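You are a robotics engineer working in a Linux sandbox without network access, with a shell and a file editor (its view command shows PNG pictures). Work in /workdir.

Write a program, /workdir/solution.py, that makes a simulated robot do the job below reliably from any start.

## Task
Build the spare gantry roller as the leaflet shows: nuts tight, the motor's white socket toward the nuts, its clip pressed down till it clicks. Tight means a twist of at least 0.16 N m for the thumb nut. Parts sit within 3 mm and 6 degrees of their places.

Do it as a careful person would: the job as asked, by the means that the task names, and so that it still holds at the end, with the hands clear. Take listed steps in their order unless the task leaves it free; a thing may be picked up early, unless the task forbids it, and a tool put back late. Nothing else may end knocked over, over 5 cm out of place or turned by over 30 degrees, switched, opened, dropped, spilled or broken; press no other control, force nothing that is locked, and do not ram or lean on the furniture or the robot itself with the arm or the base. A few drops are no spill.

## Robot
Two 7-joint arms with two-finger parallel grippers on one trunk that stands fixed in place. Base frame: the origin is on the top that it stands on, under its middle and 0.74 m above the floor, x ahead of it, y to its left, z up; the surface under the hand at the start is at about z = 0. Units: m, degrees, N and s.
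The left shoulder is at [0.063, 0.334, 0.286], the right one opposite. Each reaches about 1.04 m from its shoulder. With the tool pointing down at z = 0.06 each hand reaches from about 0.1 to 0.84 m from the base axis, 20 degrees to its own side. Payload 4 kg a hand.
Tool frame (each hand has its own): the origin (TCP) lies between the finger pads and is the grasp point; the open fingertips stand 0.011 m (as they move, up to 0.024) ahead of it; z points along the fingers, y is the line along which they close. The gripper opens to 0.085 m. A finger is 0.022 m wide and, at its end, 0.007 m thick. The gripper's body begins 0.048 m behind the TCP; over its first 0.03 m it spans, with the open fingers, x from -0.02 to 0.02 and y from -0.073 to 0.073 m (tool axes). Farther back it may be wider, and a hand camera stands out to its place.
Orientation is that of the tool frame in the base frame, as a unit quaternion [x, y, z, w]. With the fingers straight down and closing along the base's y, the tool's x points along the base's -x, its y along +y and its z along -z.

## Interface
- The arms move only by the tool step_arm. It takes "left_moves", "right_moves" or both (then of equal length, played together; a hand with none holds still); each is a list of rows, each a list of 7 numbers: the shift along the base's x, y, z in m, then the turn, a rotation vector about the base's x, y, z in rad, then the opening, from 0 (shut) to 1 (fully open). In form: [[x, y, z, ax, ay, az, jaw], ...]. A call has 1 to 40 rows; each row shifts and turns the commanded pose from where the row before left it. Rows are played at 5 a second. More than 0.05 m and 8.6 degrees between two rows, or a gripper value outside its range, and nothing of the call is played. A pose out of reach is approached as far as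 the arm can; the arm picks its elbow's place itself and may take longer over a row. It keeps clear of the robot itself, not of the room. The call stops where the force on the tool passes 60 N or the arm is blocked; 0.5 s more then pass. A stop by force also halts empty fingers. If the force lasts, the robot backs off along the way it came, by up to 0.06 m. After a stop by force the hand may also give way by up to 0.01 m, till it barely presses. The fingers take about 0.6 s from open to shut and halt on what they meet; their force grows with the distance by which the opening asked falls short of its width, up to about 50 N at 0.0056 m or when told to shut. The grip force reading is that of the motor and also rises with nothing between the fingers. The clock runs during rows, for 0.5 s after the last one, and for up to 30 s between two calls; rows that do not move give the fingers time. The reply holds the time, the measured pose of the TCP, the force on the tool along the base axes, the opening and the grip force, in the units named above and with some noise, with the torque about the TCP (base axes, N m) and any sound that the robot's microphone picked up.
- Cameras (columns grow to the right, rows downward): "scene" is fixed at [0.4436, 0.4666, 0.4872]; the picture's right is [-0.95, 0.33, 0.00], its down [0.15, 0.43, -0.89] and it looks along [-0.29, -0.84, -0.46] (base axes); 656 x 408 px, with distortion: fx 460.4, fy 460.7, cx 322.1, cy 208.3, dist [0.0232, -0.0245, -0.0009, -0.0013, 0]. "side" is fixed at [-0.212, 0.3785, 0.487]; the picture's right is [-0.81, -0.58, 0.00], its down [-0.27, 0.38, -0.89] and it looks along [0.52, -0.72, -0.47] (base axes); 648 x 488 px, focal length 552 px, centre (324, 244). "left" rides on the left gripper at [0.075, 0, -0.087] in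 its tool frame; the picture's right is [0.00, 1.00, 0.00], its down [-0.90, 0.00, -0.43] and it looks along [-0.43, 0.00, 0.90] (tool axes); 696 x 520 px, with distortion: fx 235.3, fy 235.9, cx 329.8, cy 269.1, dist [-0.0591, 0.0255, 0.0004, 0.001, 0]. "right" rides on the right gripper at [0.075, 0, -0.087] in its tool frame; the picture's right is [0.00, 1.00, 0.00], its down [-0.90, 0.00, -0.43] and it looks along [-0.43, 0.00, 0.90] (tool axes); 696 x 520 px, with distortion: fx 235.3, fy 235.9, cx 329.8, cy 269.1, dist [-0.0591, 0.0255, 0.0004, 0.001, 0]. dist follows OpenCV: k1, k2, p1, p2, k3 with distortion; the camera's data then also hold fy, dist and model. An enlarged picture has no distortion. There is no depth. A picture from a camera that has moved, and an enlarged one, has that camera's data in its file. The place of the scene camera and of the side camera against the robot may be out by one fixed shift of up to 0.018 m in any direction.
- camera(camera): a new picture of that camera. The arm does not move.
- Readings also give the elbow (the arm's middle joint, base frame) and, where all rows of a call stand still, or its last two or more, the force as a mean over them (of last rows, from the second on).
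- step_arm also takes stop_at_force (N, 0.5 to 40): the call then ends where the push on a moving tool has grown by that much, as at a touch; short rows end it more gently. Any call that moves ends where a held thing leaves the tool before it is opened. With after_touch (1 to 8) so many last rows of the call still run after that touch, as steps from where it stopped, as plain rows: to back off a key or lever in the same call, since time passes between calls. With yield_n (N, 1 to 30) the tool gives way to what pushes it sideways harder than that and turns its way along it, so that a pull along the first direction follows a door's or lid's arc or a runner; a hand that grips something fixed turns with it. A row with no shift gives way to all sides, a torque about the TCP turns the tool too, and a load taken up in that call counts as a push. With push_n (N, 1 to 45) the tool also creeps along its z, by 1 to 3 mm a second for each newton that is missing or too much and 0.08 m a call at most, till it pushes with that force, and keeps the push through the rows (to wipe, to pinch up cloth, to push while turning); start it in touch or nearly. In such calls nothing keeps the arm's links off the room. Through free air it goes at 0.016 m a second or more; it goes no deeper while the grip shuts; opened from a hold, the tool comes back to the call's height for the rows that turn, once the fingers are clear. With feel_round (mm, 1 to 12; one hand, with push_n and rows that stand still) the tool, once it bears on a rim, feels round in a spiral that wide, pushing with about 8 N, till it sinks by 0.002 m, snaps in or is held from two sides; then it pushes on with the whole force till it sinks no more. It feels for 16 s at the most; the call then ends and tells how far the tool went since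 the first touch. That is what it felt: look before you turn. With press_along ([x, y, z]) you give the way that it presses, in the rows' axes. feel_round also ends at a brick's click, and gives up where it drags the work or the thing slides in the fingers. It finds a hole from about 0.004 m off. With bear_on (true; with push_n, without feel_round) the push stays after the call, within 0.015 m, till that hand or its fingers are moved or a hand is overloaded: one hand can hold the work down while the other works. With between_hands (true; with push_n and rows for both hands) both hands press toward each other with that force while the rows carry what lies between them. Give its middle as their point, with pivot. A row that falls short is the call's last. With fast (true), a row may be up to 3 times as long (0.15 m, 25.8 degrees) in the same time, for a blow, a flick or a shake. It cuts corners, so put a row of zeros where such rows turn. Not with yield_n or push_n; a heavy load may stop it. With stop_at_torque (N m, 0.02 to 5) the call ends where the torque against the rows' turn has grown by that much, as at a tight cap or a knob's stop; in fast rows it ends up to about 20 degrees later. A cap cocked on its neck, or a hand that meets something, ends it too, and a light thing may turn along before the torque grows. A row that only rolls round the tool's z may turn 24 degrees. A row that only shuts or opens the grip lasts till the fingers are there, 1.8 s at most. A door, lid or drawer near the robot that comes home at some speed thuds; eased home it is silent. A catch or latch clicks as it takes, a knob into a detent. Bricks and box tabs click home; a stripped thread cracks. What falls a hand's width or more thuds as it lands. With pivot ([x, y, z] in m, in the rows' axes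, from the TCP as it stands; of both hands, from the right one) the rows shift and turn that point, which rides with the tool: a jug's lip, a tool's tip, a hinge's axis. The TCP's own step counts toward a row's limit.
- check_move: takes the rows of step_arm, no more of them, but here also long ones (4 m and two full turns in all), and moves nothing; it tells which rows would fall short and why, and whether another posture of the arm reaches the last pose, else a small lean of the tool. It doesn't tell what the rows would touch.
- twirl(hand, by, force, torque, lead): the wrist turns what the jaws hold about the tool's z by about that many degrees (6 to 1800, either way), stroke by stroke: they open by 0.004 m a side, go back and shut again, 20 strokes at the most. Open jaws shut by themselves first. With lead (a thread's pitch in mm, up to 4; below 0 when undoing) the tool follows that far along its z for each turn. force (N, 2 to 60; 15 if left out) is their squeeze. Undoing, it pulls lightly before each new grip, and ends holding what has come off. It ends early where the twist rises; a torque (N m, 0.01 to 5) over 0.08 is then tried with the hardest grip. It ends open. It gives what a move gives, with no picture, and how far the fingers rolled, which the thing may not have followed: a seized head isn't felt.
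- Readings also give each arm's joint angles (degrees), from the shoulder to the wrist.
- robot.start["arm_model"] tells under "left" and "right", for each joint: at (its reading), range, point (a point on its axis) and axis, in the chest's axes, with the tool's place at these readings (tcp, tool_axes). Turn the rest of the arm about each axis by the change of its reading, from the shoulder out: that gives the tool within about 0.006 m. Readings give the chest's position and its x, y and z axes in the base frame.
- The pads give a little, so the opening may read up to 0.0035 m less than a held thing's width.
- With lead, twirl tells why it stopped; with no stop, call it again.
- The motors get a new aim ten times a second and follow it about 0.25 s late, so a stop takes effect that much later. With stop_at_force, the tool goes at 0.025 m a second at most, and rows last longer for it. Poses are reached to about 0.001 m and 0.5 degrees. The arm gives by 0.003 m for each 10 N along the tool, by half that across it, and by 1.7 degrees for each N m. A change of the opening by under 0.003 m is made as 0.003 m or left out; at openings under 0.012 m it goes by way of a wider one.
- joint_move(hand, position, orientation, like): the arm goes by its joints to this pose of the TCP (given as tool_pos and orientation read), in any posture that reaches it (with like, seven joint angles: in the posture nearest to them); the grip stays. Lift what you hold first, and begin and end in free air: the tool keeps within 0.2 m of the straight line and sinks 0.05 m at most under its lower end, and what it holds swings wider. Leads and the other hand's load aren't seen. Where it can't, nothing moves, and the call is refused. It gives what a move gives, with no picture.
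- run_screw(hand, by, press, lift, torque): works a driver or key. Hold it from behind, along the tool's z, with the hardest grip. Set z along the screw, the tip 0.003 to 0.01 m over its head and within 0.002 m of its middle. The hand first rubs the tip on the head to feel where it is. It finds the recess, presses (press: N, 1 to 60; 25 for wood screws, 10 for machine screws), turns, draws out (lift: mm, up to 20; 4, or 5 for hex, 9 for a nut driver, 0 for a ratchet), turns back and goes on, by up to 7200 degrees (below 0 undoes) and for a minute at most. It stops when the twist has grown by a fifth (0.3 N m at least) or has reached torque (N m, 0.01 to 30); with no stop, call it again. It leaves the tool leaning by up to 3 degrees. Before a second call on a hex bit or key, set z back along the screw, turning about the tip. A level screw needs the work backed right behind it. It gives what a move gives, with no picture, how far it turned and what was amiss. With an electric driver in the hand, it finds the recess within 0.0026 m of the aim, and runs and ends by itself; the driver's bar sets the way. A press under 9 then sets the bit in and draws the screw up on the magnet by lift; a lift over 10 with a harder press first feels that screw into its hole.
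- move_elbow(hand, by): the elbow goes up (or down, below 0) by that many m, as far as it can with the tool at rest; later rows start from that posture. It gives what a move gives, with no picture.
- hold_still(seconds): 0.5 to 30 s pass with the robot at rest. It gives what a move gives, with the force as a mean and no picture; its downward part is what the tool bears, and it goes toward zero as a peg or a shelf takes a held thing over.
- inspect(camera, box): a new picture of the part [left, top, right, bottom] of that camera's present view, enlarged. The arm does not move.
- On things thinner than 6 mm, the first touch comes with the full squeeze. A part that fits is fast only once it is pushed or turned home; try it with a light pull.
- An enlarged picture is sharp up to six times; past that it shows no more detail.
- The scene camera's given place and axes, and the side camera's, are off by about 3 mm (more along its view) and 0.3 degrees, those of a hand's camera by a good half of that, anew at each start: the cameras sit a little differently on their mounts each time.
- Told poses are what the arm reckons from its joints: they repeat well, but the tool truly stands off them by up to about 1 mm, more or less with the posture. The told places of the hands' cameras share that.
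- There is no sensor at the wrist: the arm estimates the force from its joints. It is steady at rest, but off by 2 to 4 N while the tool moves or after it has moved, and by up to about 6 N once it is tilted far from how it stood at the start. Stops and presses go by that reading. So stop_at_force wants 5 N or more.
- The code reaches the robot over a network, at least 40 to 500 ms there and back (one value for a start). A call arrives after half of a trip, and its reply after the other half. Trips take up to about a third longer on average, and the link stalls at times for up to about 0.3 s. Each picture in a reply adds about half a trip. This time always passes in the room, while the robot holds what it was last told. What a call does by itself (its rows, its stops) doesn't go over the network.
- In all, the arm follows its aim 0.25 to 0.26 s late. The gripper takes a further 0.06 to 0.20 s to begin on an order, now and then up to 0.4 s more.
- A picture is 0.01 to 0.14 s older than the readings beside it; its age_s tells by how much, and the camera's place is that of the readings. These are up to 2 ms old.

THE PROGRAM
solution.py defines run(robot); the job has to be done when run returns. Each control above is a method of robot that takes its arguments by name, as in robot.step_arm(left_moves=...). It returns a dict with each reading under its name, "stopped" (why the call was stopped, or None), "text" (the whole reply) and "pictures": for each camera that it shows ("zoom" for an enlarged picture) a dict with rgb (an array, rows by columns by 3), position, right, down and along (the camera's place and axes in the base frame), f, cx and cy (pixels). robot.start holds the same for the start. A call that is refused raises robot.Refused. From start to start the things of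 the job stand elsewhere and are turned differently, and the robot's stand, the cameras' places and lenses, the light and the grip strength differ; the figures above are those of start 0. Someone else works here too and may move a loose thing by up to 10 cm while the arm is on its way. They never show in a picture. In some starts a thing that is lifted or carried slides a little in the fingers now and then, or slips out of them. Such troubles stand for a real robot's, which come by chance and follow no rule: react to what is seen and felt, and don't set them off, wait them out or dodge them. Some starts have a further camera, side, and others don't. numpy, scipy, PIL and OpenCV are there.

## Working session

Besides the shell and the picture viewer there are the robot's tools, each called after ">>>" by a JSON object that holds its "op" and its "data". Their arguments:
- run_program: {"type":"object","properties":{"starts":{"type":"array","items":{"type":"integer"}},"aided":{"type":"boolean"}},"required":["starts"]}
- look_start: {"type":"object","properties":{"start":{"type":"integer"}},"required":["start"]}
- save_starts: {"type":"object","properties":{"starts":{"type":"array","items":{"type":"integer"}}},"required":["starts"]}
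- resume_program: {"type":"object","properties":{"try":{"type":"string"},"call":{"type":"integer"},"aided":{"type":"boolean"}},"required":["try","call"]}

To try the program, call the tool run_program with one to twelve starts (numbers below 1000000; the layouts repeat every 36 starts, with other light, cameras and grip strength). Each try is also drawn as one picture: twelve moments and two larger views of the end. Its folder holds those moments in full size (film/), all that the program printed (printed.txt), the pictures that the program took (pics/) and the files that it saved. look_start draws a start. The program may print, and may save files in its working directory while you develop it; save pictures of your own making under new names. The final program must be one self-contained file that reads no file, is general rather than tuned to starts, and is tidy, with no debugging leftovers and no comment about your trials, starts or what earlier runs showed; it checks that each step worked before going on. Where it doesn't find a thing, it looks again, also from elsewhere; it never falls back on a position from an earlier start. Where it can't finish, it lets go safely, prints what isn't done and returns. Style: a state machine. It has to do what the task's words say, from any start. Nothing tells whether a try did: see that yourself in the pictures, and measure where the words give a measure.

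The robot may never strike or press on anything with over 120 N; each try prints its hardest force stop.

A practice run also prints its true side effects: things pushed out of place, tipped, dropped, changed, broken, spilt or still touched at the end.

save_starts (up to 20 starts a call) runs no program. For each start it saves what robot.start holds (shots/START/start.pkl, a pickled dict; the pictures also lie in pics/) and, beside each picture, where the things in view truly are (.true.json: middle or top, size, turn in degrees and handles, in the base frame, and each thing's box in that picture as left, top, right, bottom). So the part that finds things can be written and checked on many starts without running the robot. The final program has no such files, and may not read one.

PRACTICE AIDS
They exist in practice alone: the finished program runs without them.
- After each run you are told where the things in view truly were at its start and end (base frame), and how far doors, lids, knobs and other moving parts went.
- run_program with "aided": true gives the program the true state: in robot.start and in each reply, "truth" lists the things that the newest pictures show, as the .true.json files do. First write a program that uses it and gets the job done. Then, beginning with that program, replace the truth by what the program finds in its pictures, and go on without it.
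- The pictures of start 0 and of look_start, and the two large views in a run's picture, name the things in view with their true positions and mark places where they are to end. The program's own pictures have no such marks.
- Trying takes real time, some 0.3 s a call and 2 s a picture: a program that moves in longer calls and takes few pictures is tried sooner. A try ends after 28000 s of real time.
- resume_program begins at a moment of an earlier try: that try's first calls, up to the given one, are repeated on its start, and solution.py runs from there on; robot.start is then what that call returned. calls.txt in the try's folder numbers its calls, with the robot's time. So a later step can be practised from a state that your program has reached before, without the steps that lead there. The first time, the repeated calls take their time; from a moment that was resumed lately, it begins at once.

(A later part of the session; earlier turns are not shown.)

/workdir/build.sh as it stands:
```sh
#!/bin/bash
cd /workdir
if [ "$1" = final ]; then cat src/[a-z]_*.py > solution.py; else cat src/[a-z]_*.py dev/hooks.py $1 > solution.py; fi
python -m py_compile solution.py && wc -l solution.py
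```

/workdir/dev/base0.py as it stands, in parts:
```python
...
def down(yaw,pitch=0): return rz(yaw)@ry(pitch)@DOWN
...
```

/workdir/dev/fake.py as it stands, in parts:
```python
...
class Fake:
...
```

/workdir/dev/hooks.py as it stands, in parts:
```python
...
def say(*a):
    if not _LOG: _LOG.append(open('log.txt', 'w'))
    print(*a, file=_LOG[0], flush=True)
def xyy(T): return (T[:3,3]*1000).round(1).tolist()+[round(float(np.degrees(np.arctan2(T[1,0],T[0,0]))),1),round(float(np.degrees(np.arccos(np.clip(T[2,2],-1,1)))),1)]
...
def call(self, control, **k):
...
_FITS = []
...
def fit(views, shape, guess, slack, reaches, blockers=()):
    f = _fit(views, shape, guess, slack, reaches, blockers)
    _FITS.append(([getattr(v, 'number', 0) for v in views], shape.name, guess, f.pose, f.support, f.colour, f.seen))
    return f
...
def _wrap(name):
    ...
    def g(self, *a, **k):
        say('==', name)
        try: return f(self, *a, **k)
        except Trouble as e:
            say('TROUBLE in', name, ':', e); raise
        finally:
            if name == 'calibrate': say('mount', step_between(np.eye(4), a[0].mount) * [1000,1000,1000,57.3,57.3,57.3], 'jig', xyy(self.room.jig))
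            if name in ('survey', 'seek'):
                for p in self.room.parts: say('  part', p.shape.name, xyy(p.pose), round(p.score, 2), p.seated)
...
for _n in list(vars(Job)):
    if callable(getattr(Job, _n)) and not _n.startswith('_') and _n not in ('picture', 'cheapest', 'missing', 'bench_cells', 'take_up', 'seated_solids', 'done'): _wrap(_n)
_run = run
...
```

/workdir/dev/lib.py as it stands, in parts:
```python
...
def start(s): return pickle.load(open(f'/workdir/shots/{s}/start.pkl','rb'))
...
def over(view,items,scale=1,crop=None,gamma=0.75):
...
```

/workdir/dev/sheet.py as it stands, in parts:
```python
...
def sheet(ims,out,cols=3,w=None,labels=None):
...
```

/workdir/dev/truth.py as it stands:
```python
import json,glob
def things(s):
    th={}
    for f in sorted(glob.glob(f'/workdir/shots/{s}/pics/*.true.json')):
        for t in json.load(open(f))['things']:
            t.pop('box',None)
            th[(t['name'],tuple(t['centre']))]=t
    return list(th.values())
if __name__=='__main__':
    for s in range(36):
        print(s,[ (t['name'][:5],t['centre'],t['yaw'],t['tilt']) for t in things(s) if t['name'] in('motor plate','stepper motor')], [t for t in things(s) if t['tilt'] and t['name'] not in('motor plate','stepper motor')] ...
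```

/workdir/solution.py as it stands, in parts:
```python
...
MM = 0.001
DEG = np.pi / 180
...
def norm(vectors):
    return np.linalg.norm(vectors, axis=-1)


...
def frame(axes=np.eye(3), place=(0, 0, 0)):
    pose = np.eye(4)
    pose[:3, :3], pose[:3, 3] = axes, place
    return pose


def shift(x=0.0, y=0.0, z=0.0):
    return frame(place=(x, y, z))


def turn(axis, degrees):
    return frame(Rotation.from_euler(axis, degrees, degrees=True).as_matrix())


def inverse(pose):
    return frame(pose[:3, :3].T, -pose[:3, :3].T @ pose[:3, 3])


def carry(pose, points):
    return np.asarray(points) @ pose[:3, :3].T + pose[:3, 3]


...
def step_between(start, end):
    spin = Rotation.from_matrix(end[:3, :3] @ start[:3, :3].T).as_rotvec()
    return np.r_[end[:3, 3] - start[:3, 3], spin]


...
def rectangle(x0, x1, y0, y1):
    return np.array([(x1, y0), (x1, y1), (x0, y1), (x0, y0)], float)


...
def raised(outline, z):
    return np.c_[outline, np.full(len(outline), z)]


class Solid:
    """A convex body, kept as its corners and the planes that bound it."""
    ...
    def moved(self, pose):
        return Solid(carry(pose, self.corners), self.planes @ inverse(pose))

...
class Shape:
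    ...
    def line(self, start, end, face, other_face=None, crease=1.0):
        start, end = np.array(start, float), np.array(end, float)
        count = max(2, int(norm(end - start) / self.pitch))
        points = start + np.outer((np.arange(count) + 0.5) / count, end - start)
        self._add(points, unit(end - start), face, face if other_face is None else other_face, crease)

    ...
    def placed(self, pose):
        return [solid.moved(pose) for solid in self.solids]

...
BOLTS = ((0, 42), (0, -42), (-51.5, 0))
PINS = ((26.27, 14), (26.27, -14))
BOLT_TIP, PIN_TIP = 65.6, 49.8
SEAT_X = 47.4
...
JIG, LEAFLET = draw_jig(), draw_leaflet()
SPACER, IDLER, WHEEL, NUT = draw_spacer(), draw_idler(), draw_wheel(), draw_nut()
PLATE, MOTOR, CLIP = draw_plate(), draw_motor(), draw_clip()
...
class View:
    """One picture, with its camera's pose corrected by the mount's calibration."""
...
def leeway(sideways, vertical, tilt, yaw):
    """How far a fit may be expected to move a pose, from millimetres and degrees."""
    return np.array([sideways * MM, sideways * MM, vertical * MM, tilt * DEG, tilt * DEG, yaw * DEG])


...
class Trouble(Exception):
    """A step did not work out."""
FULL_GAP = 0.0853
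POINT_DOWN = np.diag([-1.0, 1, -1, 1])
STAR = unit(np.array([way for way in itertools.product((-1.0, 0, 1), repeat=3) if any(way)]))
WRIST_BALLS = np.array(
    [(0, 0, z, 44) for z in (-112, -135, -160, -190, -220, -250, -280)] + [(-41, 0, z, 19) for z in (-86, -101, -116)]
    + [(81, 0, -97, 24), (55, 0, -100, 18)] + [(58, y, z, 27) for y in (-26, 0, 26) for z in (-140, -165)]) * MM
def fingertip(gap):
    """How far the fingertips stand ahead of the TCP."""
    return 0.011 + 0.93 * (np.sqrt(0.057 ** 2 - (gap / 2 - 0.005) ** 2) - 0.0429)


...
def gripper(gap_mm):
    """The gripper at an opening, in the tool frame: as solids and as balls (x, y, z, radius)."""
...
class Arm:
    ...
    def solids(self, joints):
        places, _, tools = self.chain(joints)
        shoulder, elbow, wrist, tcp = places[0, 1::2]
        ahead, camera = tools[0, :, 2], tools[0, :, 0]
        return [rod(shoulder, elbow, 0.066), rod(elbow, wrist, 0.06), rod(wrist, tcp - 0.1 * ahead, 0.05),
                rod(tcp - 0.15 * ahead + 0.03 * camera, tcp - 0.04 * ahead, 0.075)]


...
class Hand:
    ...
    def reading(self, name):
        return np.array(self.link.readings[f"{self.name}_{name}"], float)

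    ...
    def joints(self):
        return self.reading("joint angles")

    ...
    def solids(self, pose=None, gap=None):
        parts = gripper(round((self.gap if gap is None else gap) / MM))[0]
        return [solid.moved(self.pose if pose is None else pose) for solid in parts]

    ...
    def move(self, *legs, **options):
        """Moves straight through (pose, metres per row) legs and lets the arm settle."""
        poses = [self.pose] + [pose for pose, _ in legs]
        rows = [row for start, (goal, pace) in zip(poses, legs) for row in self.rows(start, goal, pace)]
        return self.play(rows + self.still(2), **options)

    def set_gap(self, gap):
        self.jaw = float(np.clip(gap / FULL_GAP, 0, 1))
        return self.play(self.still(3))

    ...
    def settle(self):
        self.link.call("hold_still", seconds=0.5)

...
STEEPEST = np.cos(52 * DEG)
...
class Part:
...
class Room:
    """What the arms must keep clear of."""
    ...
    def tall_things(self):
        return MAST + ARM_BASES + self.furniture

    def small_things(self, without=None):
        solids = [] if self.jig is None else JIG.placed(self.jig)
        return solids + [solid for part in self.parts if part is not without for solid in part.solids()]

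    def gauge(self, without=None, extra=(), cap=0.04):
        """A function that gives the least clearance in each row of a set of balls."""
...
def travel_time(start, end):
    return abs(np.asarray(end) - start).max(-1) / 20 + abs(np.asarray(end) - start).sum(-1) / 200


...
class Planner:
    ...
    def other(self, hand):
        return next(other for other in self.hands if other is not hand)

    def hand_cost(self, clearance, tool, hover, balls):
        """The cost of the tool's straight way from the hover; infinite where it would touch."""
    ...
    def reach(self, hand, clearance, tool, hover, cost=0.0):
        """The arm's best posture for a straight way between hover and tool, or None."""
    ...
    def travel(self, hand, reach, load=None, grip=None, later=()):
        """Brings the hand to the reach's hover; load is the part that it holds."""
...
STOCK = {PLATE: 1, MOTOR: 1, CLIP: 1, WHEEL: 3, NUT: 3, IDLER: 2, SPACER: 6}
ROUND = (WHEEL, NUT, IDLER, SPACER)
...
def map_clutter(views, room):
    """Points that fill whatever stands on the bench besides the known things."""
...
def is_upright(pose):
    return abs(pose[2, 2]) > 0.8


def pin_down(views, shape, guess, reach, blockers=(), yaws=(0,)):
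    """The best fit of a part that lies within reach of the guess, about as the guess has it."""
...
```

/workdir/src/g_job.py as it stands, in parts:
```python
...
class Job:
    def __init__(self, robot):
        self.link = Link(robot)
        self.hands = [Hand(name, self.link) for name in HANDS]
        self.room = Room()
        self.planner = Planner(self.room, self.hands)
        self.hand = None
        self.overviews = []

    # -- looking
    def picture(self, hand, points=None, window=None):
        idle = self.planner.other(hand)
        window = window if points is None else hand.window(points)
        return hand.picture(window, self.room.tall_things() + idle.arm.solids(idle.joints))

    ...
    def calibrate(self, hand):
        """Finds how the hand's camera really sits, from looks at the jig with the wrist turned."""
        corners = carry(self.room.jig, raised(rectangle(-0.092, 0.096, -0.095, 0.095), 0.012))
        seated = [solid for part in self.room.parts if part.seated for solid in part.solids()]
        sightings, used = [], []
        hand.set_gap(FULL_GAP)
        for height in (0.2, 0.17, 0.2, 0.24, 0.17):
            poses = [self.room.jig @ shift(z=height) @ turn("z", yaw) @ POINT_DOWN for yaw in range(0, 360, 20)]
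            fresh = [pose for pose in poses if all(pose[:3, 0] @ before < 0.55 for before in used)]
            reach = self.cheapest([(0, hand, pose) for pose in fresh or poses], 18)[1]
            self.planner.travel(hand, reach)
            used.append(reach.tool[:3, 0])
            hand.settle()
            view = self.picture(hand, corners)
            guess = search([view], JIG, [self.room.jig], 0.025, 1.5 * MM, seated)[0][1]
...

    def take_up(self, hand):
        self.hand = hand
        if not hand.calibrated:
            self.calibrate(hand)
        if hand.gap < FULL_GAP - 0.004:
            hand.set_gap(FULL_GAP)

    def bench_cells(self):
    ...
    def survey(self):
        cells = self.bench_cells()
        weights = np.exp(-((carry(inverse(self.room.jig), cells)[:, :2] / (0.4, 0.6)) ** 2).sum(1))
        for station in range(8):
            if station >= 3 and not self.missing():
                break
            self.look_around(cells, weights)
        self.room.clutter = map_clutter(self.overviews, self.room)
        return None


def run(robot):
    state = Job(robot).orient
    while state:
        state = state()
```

```bash
cd /workdir
cat > src/g_grips.py <<'E'


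# ---------------------------------------------------------------- grips and the leaflet's steps

@dataclass(eq=False)
class Grip:
    pose: np.ndarray    # the tool in the part's frame
    width: float
    opening: float      # the gap on the way in and out
    pitch: float
    cost: float


def grip(width, tips, yaw=0, pitch=0, cost=0.0, spare=14):
    """The fingertips' middle is at tips (mm); the tool leans by pitch about the closing line."""
    pose = turn("z", yaw) @ shift(*np.array(tips) * MM) @ turn("y", pitch) @ POINT_DOWN @ shift(z=-fingertip(width * MM))
    return Grip(pose, width * MM, (width + spare) * MM, pitch, cost + 0.3 * abs(pitch))


def leaning_grips(width, lowest, x=0, yaws=(0,), cost=0.0, spare=14):
    """Grips at several leans that bring the fingers' lowest corner down to one height."""
    for yaw, pitch in itertools.product(yaws, (0, 15, -15, 30, -30, 45, -45)):
        sine, cosine = np.sin(pitch * DEG), np.cos(pitch * DEG)
        yield grip(width, (x * np.cos(yaw * DEG) - 12.4 * sine * cosine, 0, lowest + 11 * abs(sine)), yaw, pitch, cost, spare)


GRIPS = {
    SPACER: [*leaning_grips(16, -3.2, spare=12)],
    IDLER: [*leaning_grips(18, -4.2, spare=12)],
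    WHEEL: [*leaning_grips(33.8, -5.2, spare=12)],
    NUT: [grip(28, (0, 0, 3), spare=12), *(each for each in leaning_grips(28, -3, spare=12) if each.pitch)],
    PLATE: [*leaning_grips(8, 2, 0, (0, 180), spare=16)],
    MOTOR: [grip(41.8, (0, 0, 21), yaw, pitch, spare=20) for yaw in (0, 180) for pitch in (0, 15, -15, 30, -30, 45, -45)]
    + [grip(41.8, (np.sign(pitch) * 10, 0, 20), yaw, pitch, 5, 24) for yaw in (90, 270) for pitch in (45, -45)],
    CLIP: [grip(49.3, (0, 0, 38), yaw, pitch) for yaw in (0, 180) for pitch in (0, 45, -45)],
}
PLATE_TOP = 57.8


def seats(places, height):
    return [shift(x * MM, y * MM, height * MM) for x, y in places]


STEPS = [
    (IDLER, seats(PINS, 36)),
    (SPACER, seats(BOLTS, 20)),
    (WHEEL, seats(BOLTS, 32)),
    (SPACER, seats(BOLTS, 44)),
    (PLATE, seats([(0, 0)], PLATE_TOP)),
    (NUT, seats(BOLTS, PLATE_TOP + 9)),
    (MOTOR, seats([(SEAT_X, 0)], PLATE_TOP)),
    (CLIP, seats([(SEAT_X, 0)], PLATE_TOP)),
]


def twins(shape, pose):
    """The poses in which the part looks and works just the same."""
    if shape in ROUND and is_upright(pose):
        return [pose @ turn("z", yaw) for yaw in range(0, 360, 15)]
    return [pose, pose @ turn("z", 180)] if shape is CLIP else [pose]


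def lowest_point(shape, pose):
    return min(solid.corners[:, 2].min() for solid in shape.placed(pose))


@dataclass
class Plan:
    part: Part
    hand: Hand
    grip: Grip
    pick: Reach
    place: Reach
    cost: float


class Tactics:
    """Works out which hand takes a part in which grip, so that it can also be set down."""

    def __init__(self, room, planner):
        self.room, self.planner = room, planner

    def tools(self, shape, pose, hold, clearance, rise, slanting):
        """(cost, tool, hover) for each way that the fingers can get at the part in this pose."""
        balls = np.vstack([gripper(round(gap / MM))[1][::2] for gap in (hold.opening, hold.width)] + [WRIST_BALLS])
        found = []
        for twin in twins(shape, pose):
            tool = twin @ hold.pose
            if -tool[2, 2] > STEEPEST:
                hovers = [(0, shift(z=rise) @ tool)]
                if slanting and -tool[2, 2] < 0.99:
                    hovers.append((2, tool @ shift(z=-rise)))
                options = [(extra + self.planner.hand_cost(clearance, tool, hover, balls), tool, hover) for extra, hover in hovers]
                found.append(min(options, key=lambda option: option[0]))
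        return [option for option in found if np.isfinite(option[0])]

    def reaches(self, hand, tools, clearance):
        found = [self.planner.reach(hand, clearance, tool, hover, cost) for cost, tool, hover in tools]
        return [reach for reach in found if reach]

    def place_tools(self, part, goal, hold):
        seated = [solid.corners[:, 2].max() for other in self.room.parts if other.seated for solid in other.solids()]
        on_jig = norm((goal - self.room.jig)[:2, 3]) < 0.08
        top = max([BOLT_TIP * MM, *seated]) if on_jig else 0.03
        return self.tools(part.shape, goal, hold, self.room.gauge(part), top + 0.018 - lowest_point(part.shape, goal), False)

    def plan(self, parts, goal, hand_costs, grips=None):
        """The cheapest plan that brings one of the parts to the goal, or None."""
        shape, best = parts[0].shape, None
        for hold in sorted(grips or GRIPS[shape], key=lambda each: each.cost):
            if best and best.cost < hold.cost + min(hand_costs.values()) + 12:
                break
            pick_tools = {part: self.tools(shape, part.pose, hold, self.room.gauge(part), 0.07, True) for part in parts}
            place_tools = self.place_tools(parts[0], goal, hold) if any(pick_tools.values()) else []
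            for hand in sorted(hand_costs, key=hand_costs.get):
                if best and best.cost < hold.cost + hand_costs[hand] + 8:
                    break
                places = self.reaches(hand, place_tools, self.room.gauge(parts[0]))
                for part in parts if places else ():
                    for pick, place in itertools.product(self.reaches(hand, pick_tools[part], self.room.gauge(part)), places):
                        cost = (hold.cost + hand_costs[hand] + pick.cost + place.cost + 10 * part.failures
                                + 0.6 * travel_time(hand.joints, pick.joints) + 0.6 * travel_time(pick.joints, place.joints))
                        if best is None or cost < best.cost:
                            best = Plan(part, hand, hold, pick, place, cost)
        return best
E
git mv src/g_job.py src/h_job.py 2>/dev/null || mv src/g_job.py src/h_job.py
python - <<'E'
p='/workdir/src/h_job.py'; s=open(p).read()
s=s.replace('''        self.hand = None
        self.overviews = []
''','''        self.tactics = Tactics(self.room, self.planner)
        self.todo = [(shape, seat) for shape, places in STEPS for seat in places]
        self.overviews = []
        self.hand = self.plan = self.in_hand = None
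''')
s=s[:s.index('        self.room.clutter = map_clutter')]
s+='''        self.room.clutter = map_clutter(self.overviews, self.room)
        return self.choose

    def seated_solids(self):
        return [solid for part in self.room.parts if part.seated for solid in part.solids()]

    def loose(self, shape):
        wanted = sum(each is shape for each, _ in self.todo)
        parts = [part for part in self.room.parts if part.shape is shape and not part.seated]
        return sorted(parts, key=lambda part: -part.score)[:wanted]

    def grips(self):
        shape = self.todo[0][0]
        return GRIPS[shape][:1] if shape is NUT else GRIPS[shape]

    def choose(self):
        if not self.todo:
            return None
        shape, seat = self.todo[0]
        parts = self.loose(shape)
        costs = {hand: 8 * (hand is not self.hand) + 6 * (not hand.calibrated) for hand in self.hands}
        self.plan = self.tactics.plan(parts, self.room.jig @ seat, costs, self.grips())
        if self.plan is None:
            raise Trouble(f"no way to take a {shape.name}")
        return self.approach

    def close_look(self, shape, pose, margin):
        corners = np.vstack([solid.corners for solid in shape.placed(pose)])
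        return self.picture(self.hand, (corners[:, None] + margin * STAR).reshape(-1, 3))

    def approach(self):
        plan = self.plan
        hand, part = plan.hand, plan.part
        self.take_up(hand, plan.grip.opening)
        self.planner.travel(hand, plan.pick, later=[plan.place.joints])
        hand.settle()
        view = self.close_look(part.shape, part.pose, 0.012)
        yaws = (0,) if part.shape in ROUND else (-4, -2, 0, 2, 4)
        found = pin_down([view], part.shape, part.pose, 0.008, self.room.small_things(part), yaws)
        if found.score < 0.4:
            raise Trouble(f"the {part.shape.name} is not where it was")
        if part.shape in ROUND:
            found.pose = frame(part.pose[:3, :3], found.pose[:3, 3])
        correction = found.pose @ inverse(part.pose)
        plan.pick.tool, plan.pick.hover = correction @ plan.pick.tool, correction @ plan.pick.hover
        part.pose = found.pose
        return self.pick

    def pick(self):
        plan, hand = self.plan, self.hand
        tool, hover = plan.pick.tool, plan.pick.hover
        way = hover[:3, 3] - tool[:3, 3]
        hand.move((hover, 0.01), (shift(*0.35 * way) @ tool, 0.025))
        if hand.move((tool, 0.005), stop_at_force=8)["stopped"]:
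            raise Trouble("the fingers met something")
        self.in_hand = inverse(hand.pose) @ plan.place.tool @ inverse(plan.place.tool) @ tool @ inverse(plan.grip.pose)
        hand.set_gap(plan.grip.width - 0.003 if plan.part.shape is CLIP else 0)
        if not plan.grip.width - 0.005 < hand.gap < plan.grip.width + 0.002:
            raise Trouble("the fingers did not get the part")
        hand.move((shift(z=0.004) @ hand.pose, 0.002), (hover, 0.015))
        return self.bring

    def bring(self):
        plan, hand = self.plan, self.hand
        self.planner.travel(hand, plan.place, plan.part, inverse(self.in_hand))
        return self.aim

    def aim(self):
        plan, hand = self.plan, self.hand
        shape, seat = self.todo[0]
        hand.settle()
        expected = hand.pose @ self.in_hand
        view = self.close_look(shape, expected, 0.006)
        rough = fit([view], shape, expected, leeway(3, 3, 3, 3), (1.5, 1, 0.6, 0.4))
        held = fit([view], shape, expected, leeway(1, 0.4, 0.7, 1.5), (1.2, 0.8, 0.5, 0.3))
        view = self.picture(hand, carry(self.room.jig, raised(rectangle(-0.08, 0.08, -0.08, 0.08), 0.03)))
        jig = fit([view], JIG, self.room.jig, leeway(1.5, 0.4, 0.1, 0.3), (2.5, 1.5, 1, 0.6),
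                  self.seated_solids() + shape.placed(held.pose))
        twin = inverse(self.room.jig) @ plan.place.tool @ inverse(plan.grip.pose)
        twin[:3, 3] = seat[:3, 3]
        self.goal = jig.pose @ twin
        self.in_hand = inverse(hand.pose) @ held.pose
        say('rough', step_between(expected, rough.pose) * [1e3,1e3,1e3,57.3,57.3,57.3], round(rough.score, 2), 'held', step_between(expected, held.pose) * [1e3,1e3,1e3,57.3,57.3,57.3], round(held.score, 2),
            'jig', step_between(self.room.jig, jig.pose) * [1e3,1e3,1e3,57.3,57.3,57.3], round(jig.score, 2), round(jig.seen, 2))
        return self.insert

    def insert(self):
        plan, hand = self.plan, self.hand
        shape, seat = self.todo[0]
        tool = self.goal @ inverse(self.in_hand)
        tip = (PIN_TIP if shape is IDLER else BOLT_TIP) * MM
        entry = tip - lowest_point(shape, self.goal)
        hand.move((shift(z=hand.pose[2, 3] - tool[2, 3]) @ tool, 0.005), (shift(z=entry + 0.004) @ tool, 0.015))
        say('entry err', step_between(shift(z=entry + 0.004) @ tool, hand.pose) * [1e3,1e3,1e3,57.3,57.3,57.3])
        reply = hand.move((shift(z=entry + 0.003) @ tool, 0.002), (shift(z=entry - 0.004) @ tool, 0.002), (shift(z=0.008) @ tool, 0.005), (shift(z=-0.008) @ tool, 0.0015), stop_at_force=6)
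        hand.link.call("hold_still", seconds=0.6)
        say('seat err', step_between(tool, hand.pose) * [1e3,1e3,1e3,57.3,57.3,57.3], 'entry', entry, hand.reading('mean force'))
        return self.release

    def release(self):
        plan, hand = self.plan, self.hand
        shape, seat = self.todo.pop(0)
        pose = hand.pose @ self.in_hand
        hand.set_gap(plan.grip.opening)
        hand.move((shift(z=0.01) @ hand.pose, 0.005), (shift(z=plan.place.hover[2, 3] - hand.pose[2, 3]) @ hand.pose, 0.025))
        view = self.close_look(shape, pose, 0.01)
        found = fit([view], shape, pose, leeway(1, 3, 1, 2), (2, 1, 0.6, 0.4), self.room.small_things(plan.part))
        say('seated', xyy(inverse(self.room.jig) @ found.pose), round(found.score, 2), round(found.seen, 2))
        plan.part.pose, plan.part.seated = self.room.jig @ seat, True
        self.in_hand = None
        return self.choose if self.todo[0][0] is not NUT else None


def run(robot):
    state = Job(robot).orient
    while state:
        state = state()
'''
s=s.replace('''    def take_up(self, hand):
        self.hand = hand
        if not hand.calibrated:
            self.calibrate(hand)
        if hand.gap < FULL_GAP - 0.004:
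            hand.set_gap(FULL_GAP)
''','''    def take_up(self, hand, gap=FULL_GAP):
        self.hand = hand
        if not hand.calibrated:
            self.calibrate(hand)
        if abs(hand.gap - gap) > 0.003:
            hand.set_gap(gap)
''').replace('''        hand.set_gap(FULL_GAP)
        for height''','''        for height''')
s=s.replace("inverse(hand.pose) @ plan.place.tool @ inverse(plan.place.tool) @ tool","inverse(hand.pose) @ tool")
open(p,'w').write(s)
p='/workdir/dev/hooks.py'; s=open(p).read()
s=s.replace("'seated_solids', 'done')","'seated_solids', 'done', 'loose', 'grips', 'close_look')")
s=s.replace("            if name in ('survey', 'seek'):","""            if name == 'choose' and self.plan:
                p = self.plan; say('plan', p.part.shape.name, xyy(p.part.pose), p.hand.name, 'pitch', p.grip.pitch, 'cost %.1f pick %.1f place %.1f' % (p.cost, p.pick.cost, p.place.cost), p.pick.joints.round(), p.place.joints.round())
            if name == 'approach': say('seen', _FITS[-1][1], xyy(_FITS[-1][3]), np.round(_FITS[-1][4:], 2))
            if name in ('survey', 'seek'):""")
open(p,'w').write(s)
E
cat > dev/replay.py <<'E'
from lib import *
import json, os
SH={s.name:s for s in (JIG,LEAFLET,*STOCK)}
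class Run:
    def __init__(s,name):
        s.dir=sorted(glob.glob(f'/workdir/runs/{name}*'))[0]; s.d=pickle.load(open(s.dir+'/dump.pkl','rb')); s.start=int(s.dir.split('start')[-1].split('_')[0])
        files=[f for f in sorted(glob.glob(s.dir+'/pics/*.png'),key=lambda f:int(os.path.basename(f).split('_')[0])) if not os.path.basename(f).startswith('000')]
        s.files=dict(zip(sorted(s.d['views']),files[-len(s.d['views']):]))
    def view(s,n):
        m=s.d['views'][n]; f=s.files[n]; p=json.load(open(f[:-4]+'.json')); p['rgb']=cv2.imread(f)[...,::-1].copy()
        v=View(p,m['mount'],m['bench'],[x.moved(m['tool']) for x in gripper(round(m['gap']/MM))[0]]+[Solid(c) for c in m['blockers']]); v.meta=m; v.number=n; return v
    def room(s,n=None):
        r=Room(); r.jig=s.d['jig']; r.furniture=[Solid(c) for c in s.d['furniture']]; r.walls=[Solid(c) for c in s.d['walls']]
        r.clutter=None if s.d['clutter'] is None else cKDTree(s.d['clutter'])
        r.parts=[Part(SH[a],b,c,d) for a,b,c,d in s.d['parts']] if n is None else [Part(SH[a],b,1,d) for a,b,d in s.d['views'][n]['parts']]
        return r
    def last_fit(s,n): 
        f=[f for f in s.d['fits'] if n in f[0]]; return f[-1] if f else None
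    def show(s,ns,out='view/a.png',cols=4,w=490):
        ims=[]
        for n in ns:
            f=s.last_fit(n); ims.append(over(s.view(n),[(SH[f[1]],f[3])] if f else []))
        sheet(ims,out,cols,w=w,labels=list(ns))
if __name__=='__main__':
    r=Run(sys.argv[1]); ns=[int(a) for a in sys.argv[2:]] or sorted(r.files); r.show(ns,cols=min(len(ns),3 if len(ns)<10 else 5),w=660 if len(ns)<10 else 396)
E
cat > dev/t6.py <<'E'
from replay import *; from fake import Fake
r=Run('008'); j=Job(Fake(15)); room=r.room(); j.room.__dict__.update(room.__dict__)
P=room.clutter.data; im=np.zeros((400,700,3),np.uint8)
for p in P: im[int((0.7-p[0])*500)-1:int((0.7-p[0])*500)+1,int((0.7-p[1])*500)-1:int((0.7-p[1])*500)+1]=(60+p[2]*2700,60,255-p[2]*3000)
for s in room.small_things()+room.tall_things():
    cv2.polylines(im,[cv2.convexHull(((0.7-s.corners[:,1::-1])*500).astype(np.int32))],True,(0,255,0))
sheet([cv2.resize(im,None,fx=2,fy=2)],'view/a.png',1)
j.hand=j.hands[1]
while j.todo:
    t=time.time()
    try: j.choose()
    except Trouble as e: print(e); j.todo.pop(0); continue
    p=j.plan; t1=time.time(); j.hand=p.hand; p.hand.calibrated=True; n=len(j.link.robot.log)
    j.link.readings[p.hand.name+'_finger_gap']=p.grip.opening
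    j.planner.travel(p.hand,p.pick,later=[p.place.joints]); j.planner.travel(p.hand,p.place,p.part,p.grip.pose)
    print(p.part.shape.name,xyy(p.part.pose)[:2],p.hand.name,p.grip.pitch,'%.1f %.1f %.1f'%(p.cost,p.pick.cost,p.place.cost),p.pick.joints.round(),p.place.joints.round(),'cpu %.1f %.1f'%(t1-t,time.time()-t1),[l[0][0] for l in j.link.robot.log[n:]])
    p.part.pose=j.room.jig@j.todo.pop(0)[1]; p.part.seated=True
E
python dev/t6.py
```

```text
idler [362.4, 109.0] right 0 16.5 2.3 3.9 [ 25.  58. -60.  84.  52.  69. 116.] [ 52.  28.  -0. 112.   0.  40.  68.] cpu 0.8 0.4 ['l', 'r', 'r', 'r', 'r']
idler [109.8, 250.2] right -15 18.7 4.6 4.7 [ 49.  56. -63.  95.  66.  53. 139.] [ -0.  33. -58. 128.  51.  28. 160.] cpu 0.7 0.6 ['r', 'r', 'r', 'r']
spacer [390.7, -124.6] right 0 15.4 0.2 12.0 [ 32.  28.  -0. 115.   0.  37. 149.] [ 57.  28.  -0. 111.   0.  41. 138.] cpu 2.3 0.1 ['r', 'r', 'r']
spacer [277.1, 283.9] right 0 17.0 0.3 12.0 [ 70.  58.  -0.  52.   0.  70. 140.] [ 49.  22.  -0. 123.   0.  35. 146.] cpu 8.7 1.1 ['r', 'r', 'r', 'r']
spacer [188.8, 63.3] right 0 17.4 2.1 12.0 [ 72.  31.  -0. 110.   0.  39.  64.] [ 60.  22.  -0. 122.   0.  36.  60.] cpu 8.3 0.1 ['r', 'r']
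wheel [384.9, 284.0] right 0 7.5 0.1 1.4 [62. 66. -0. 34.  0. 80. 59.] [ 57.  28.  -0. 111.   0.  41.  48.] cpu 1.3 0.2 ['r', 'r', 'r', 'r']
wheel [288.0, 125.6] right 0 9.5 2.5 1.9 [ 29.  63. -72.  89.  62.  75. 115.] [ 26.  26. -30. 122.  21.  37. 154.] cpu 1.0 0.3 ['r', 'r', 'r', 'r', 'r', 'r']
wheel [101.3, 17.8] right 30 17.4 3.8 1.5 [ 62.  34.   3. 114. -35.  53. 147.] [ 36.  27.   4. 125. -47.  45. 142.] cpu 2.0 0.1 ['r', 'r', 'r']
spacer [339.7, 220.1] right 0 18.8 1.6 12.7 [ 82.  57.  43.  64. -37.  71. 139.] [ 57.  28.  -0. 111.   0.  41. 138.] cpu 6.5 0.3 ['r', 'r', 'r', 'r', 'r']
spacer [235.0, 186.6] right 0 19.6 2.1 13.2 [ 43.  59. -60.  81.  52.  70. 148.] [ 27.  25. -29. 122.  20.  37. 155.] cpu 4.8 0.3 ['r', 'r', 'r', 'r']
spacer [408.1, 100.0] right 0 18.9 2.1 13.2 [ 23.  59. -59.  79.  51.  70. 154.] [ 39.  26. -29. 121.  20.  38. 159.] cpu 3.1 0.2 ['r', 'r', 'r']
plate [297.8, -188.3] right -15 32.4 17.6 0.1 [ -0.  14. -15. 138. -26.  28. -79.] [ 45.  30.   0. 107. -13.  55. -36.] cpu 0.2 0.1 ['r', 'r']
nut [452.8, -431.5] right 0 5.8 0.2 1.0 [-15.  29.  -0. 111.   0.  40. -46.] [  57.   27.   -0.  110.    0.   43. -117.] cpu 0.9 0.2 ['r', 'r', 'r', 'r']
nut [500.6, -320.0] right 0 11.0 4.9 1.5 [   1.   32.   -0.  104.    0.   44. -137.] [  73.   21.   30.  122.  -16.   41. -152.] cpu 0.6 0.3 ['r', 'r', 'r', 'r']
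nut [231.3, -313.9] left 0 21.3 0.1 1.4 [ 75.  60.  -0.  46.   0.  75. 148.] [ 65.  25.  -0. 111.   0.  44. 130.] cpu 0.7 0.6 ['r', 'l', 'l', 'l', 'l']
motor [334.2, -342.7] left -15 16.8 1.3 2.3 [ 71.  56.  -1.  49.  10.  62. 144.] [ 46.  35.   0.  88. -12.  69. -40.] cpu 0.2 0.8 ['l', 'l', 'l', 'l']
no way to take a clip
```

View /workdir/view/a.png

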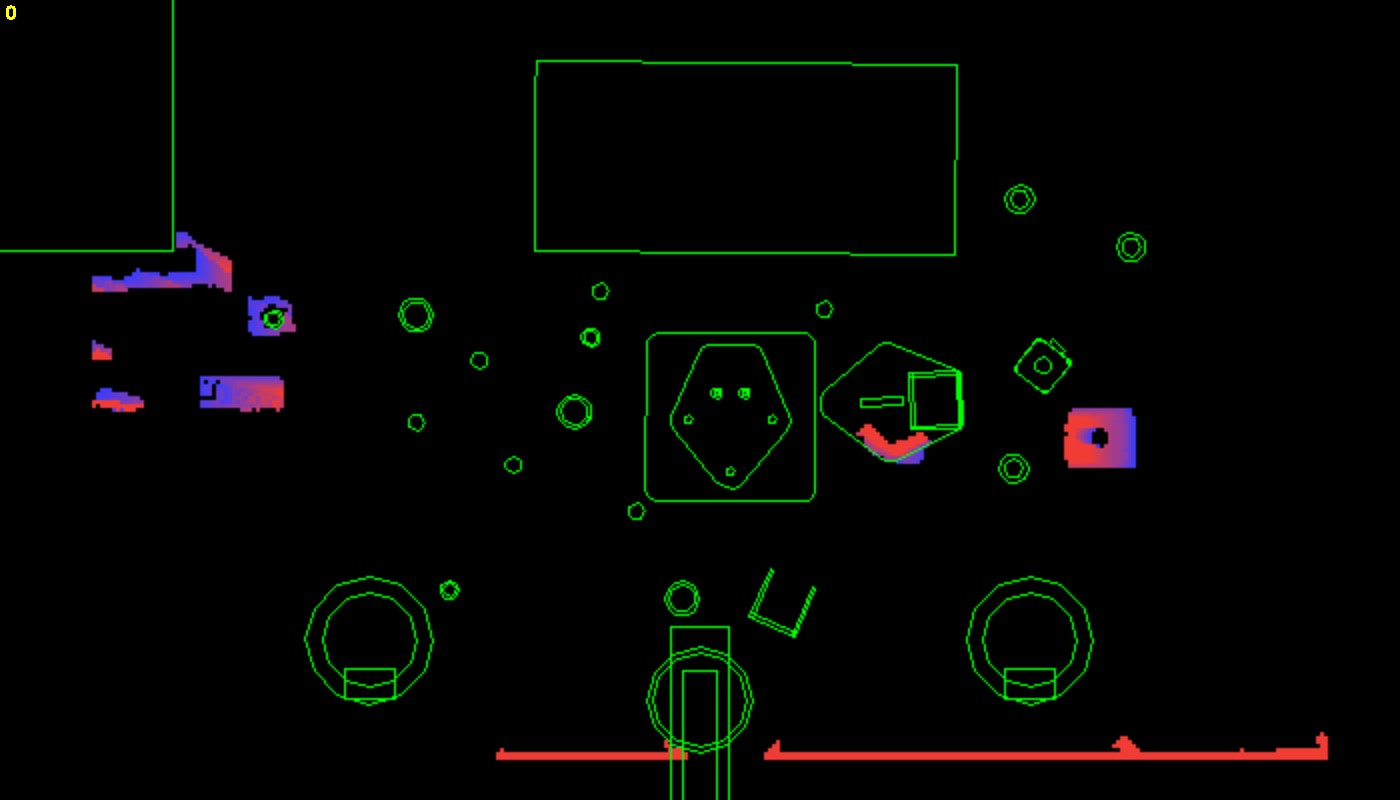

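```bash
cd /workdir && wc -l src/*.py dev/*.py && cat build.sh
```

```text
   152 src/a_geometry.py
   266 src/b_shapes.py
   242 src/c_vision.py
   240 src/d_arms.py
   201 src/e_planning.py
   154 src/f_bench.py
   125 src/g_grips.py
   261 src/h_job.py
    99 dev/ba.py
    49 dev/base0.py
    25 dev/c1.py
    29 dev/cam0.py
    10 dev/fake.py
    78 dev/hooks.py
    12 dev/k1.py
    56 dev/kin0.py
    31 dev/lib.py
    21 dev/m1.py
    25 dev/m2.py
    36 dev/m3.py
    10 dev/m4.py
    42 dev/m5.py
    85 dev/m6.py
    17 dev/m7.py
    65 dev/m8.py
    18 dev/overview.py
    25 dev/replay.py
     9 dev/sheet.py
     9 dev/t1.py
    17 dev/t2.py
    23 dev/t3.py
     8 dev/t4.py
     6 dev/t5.py
    17 dev/t6.py
    11 dev/truth.py
  2474 total
#!/bin/bash
cd /workdir
if [ "$1" = final ]; then cat src/[a-z]_*.py > solution.py; else cat src/[a-z]_*.py dev/hooks.py $1 > solution.py; fi
python -m py_compile solution.py && wc -l solution.py
```

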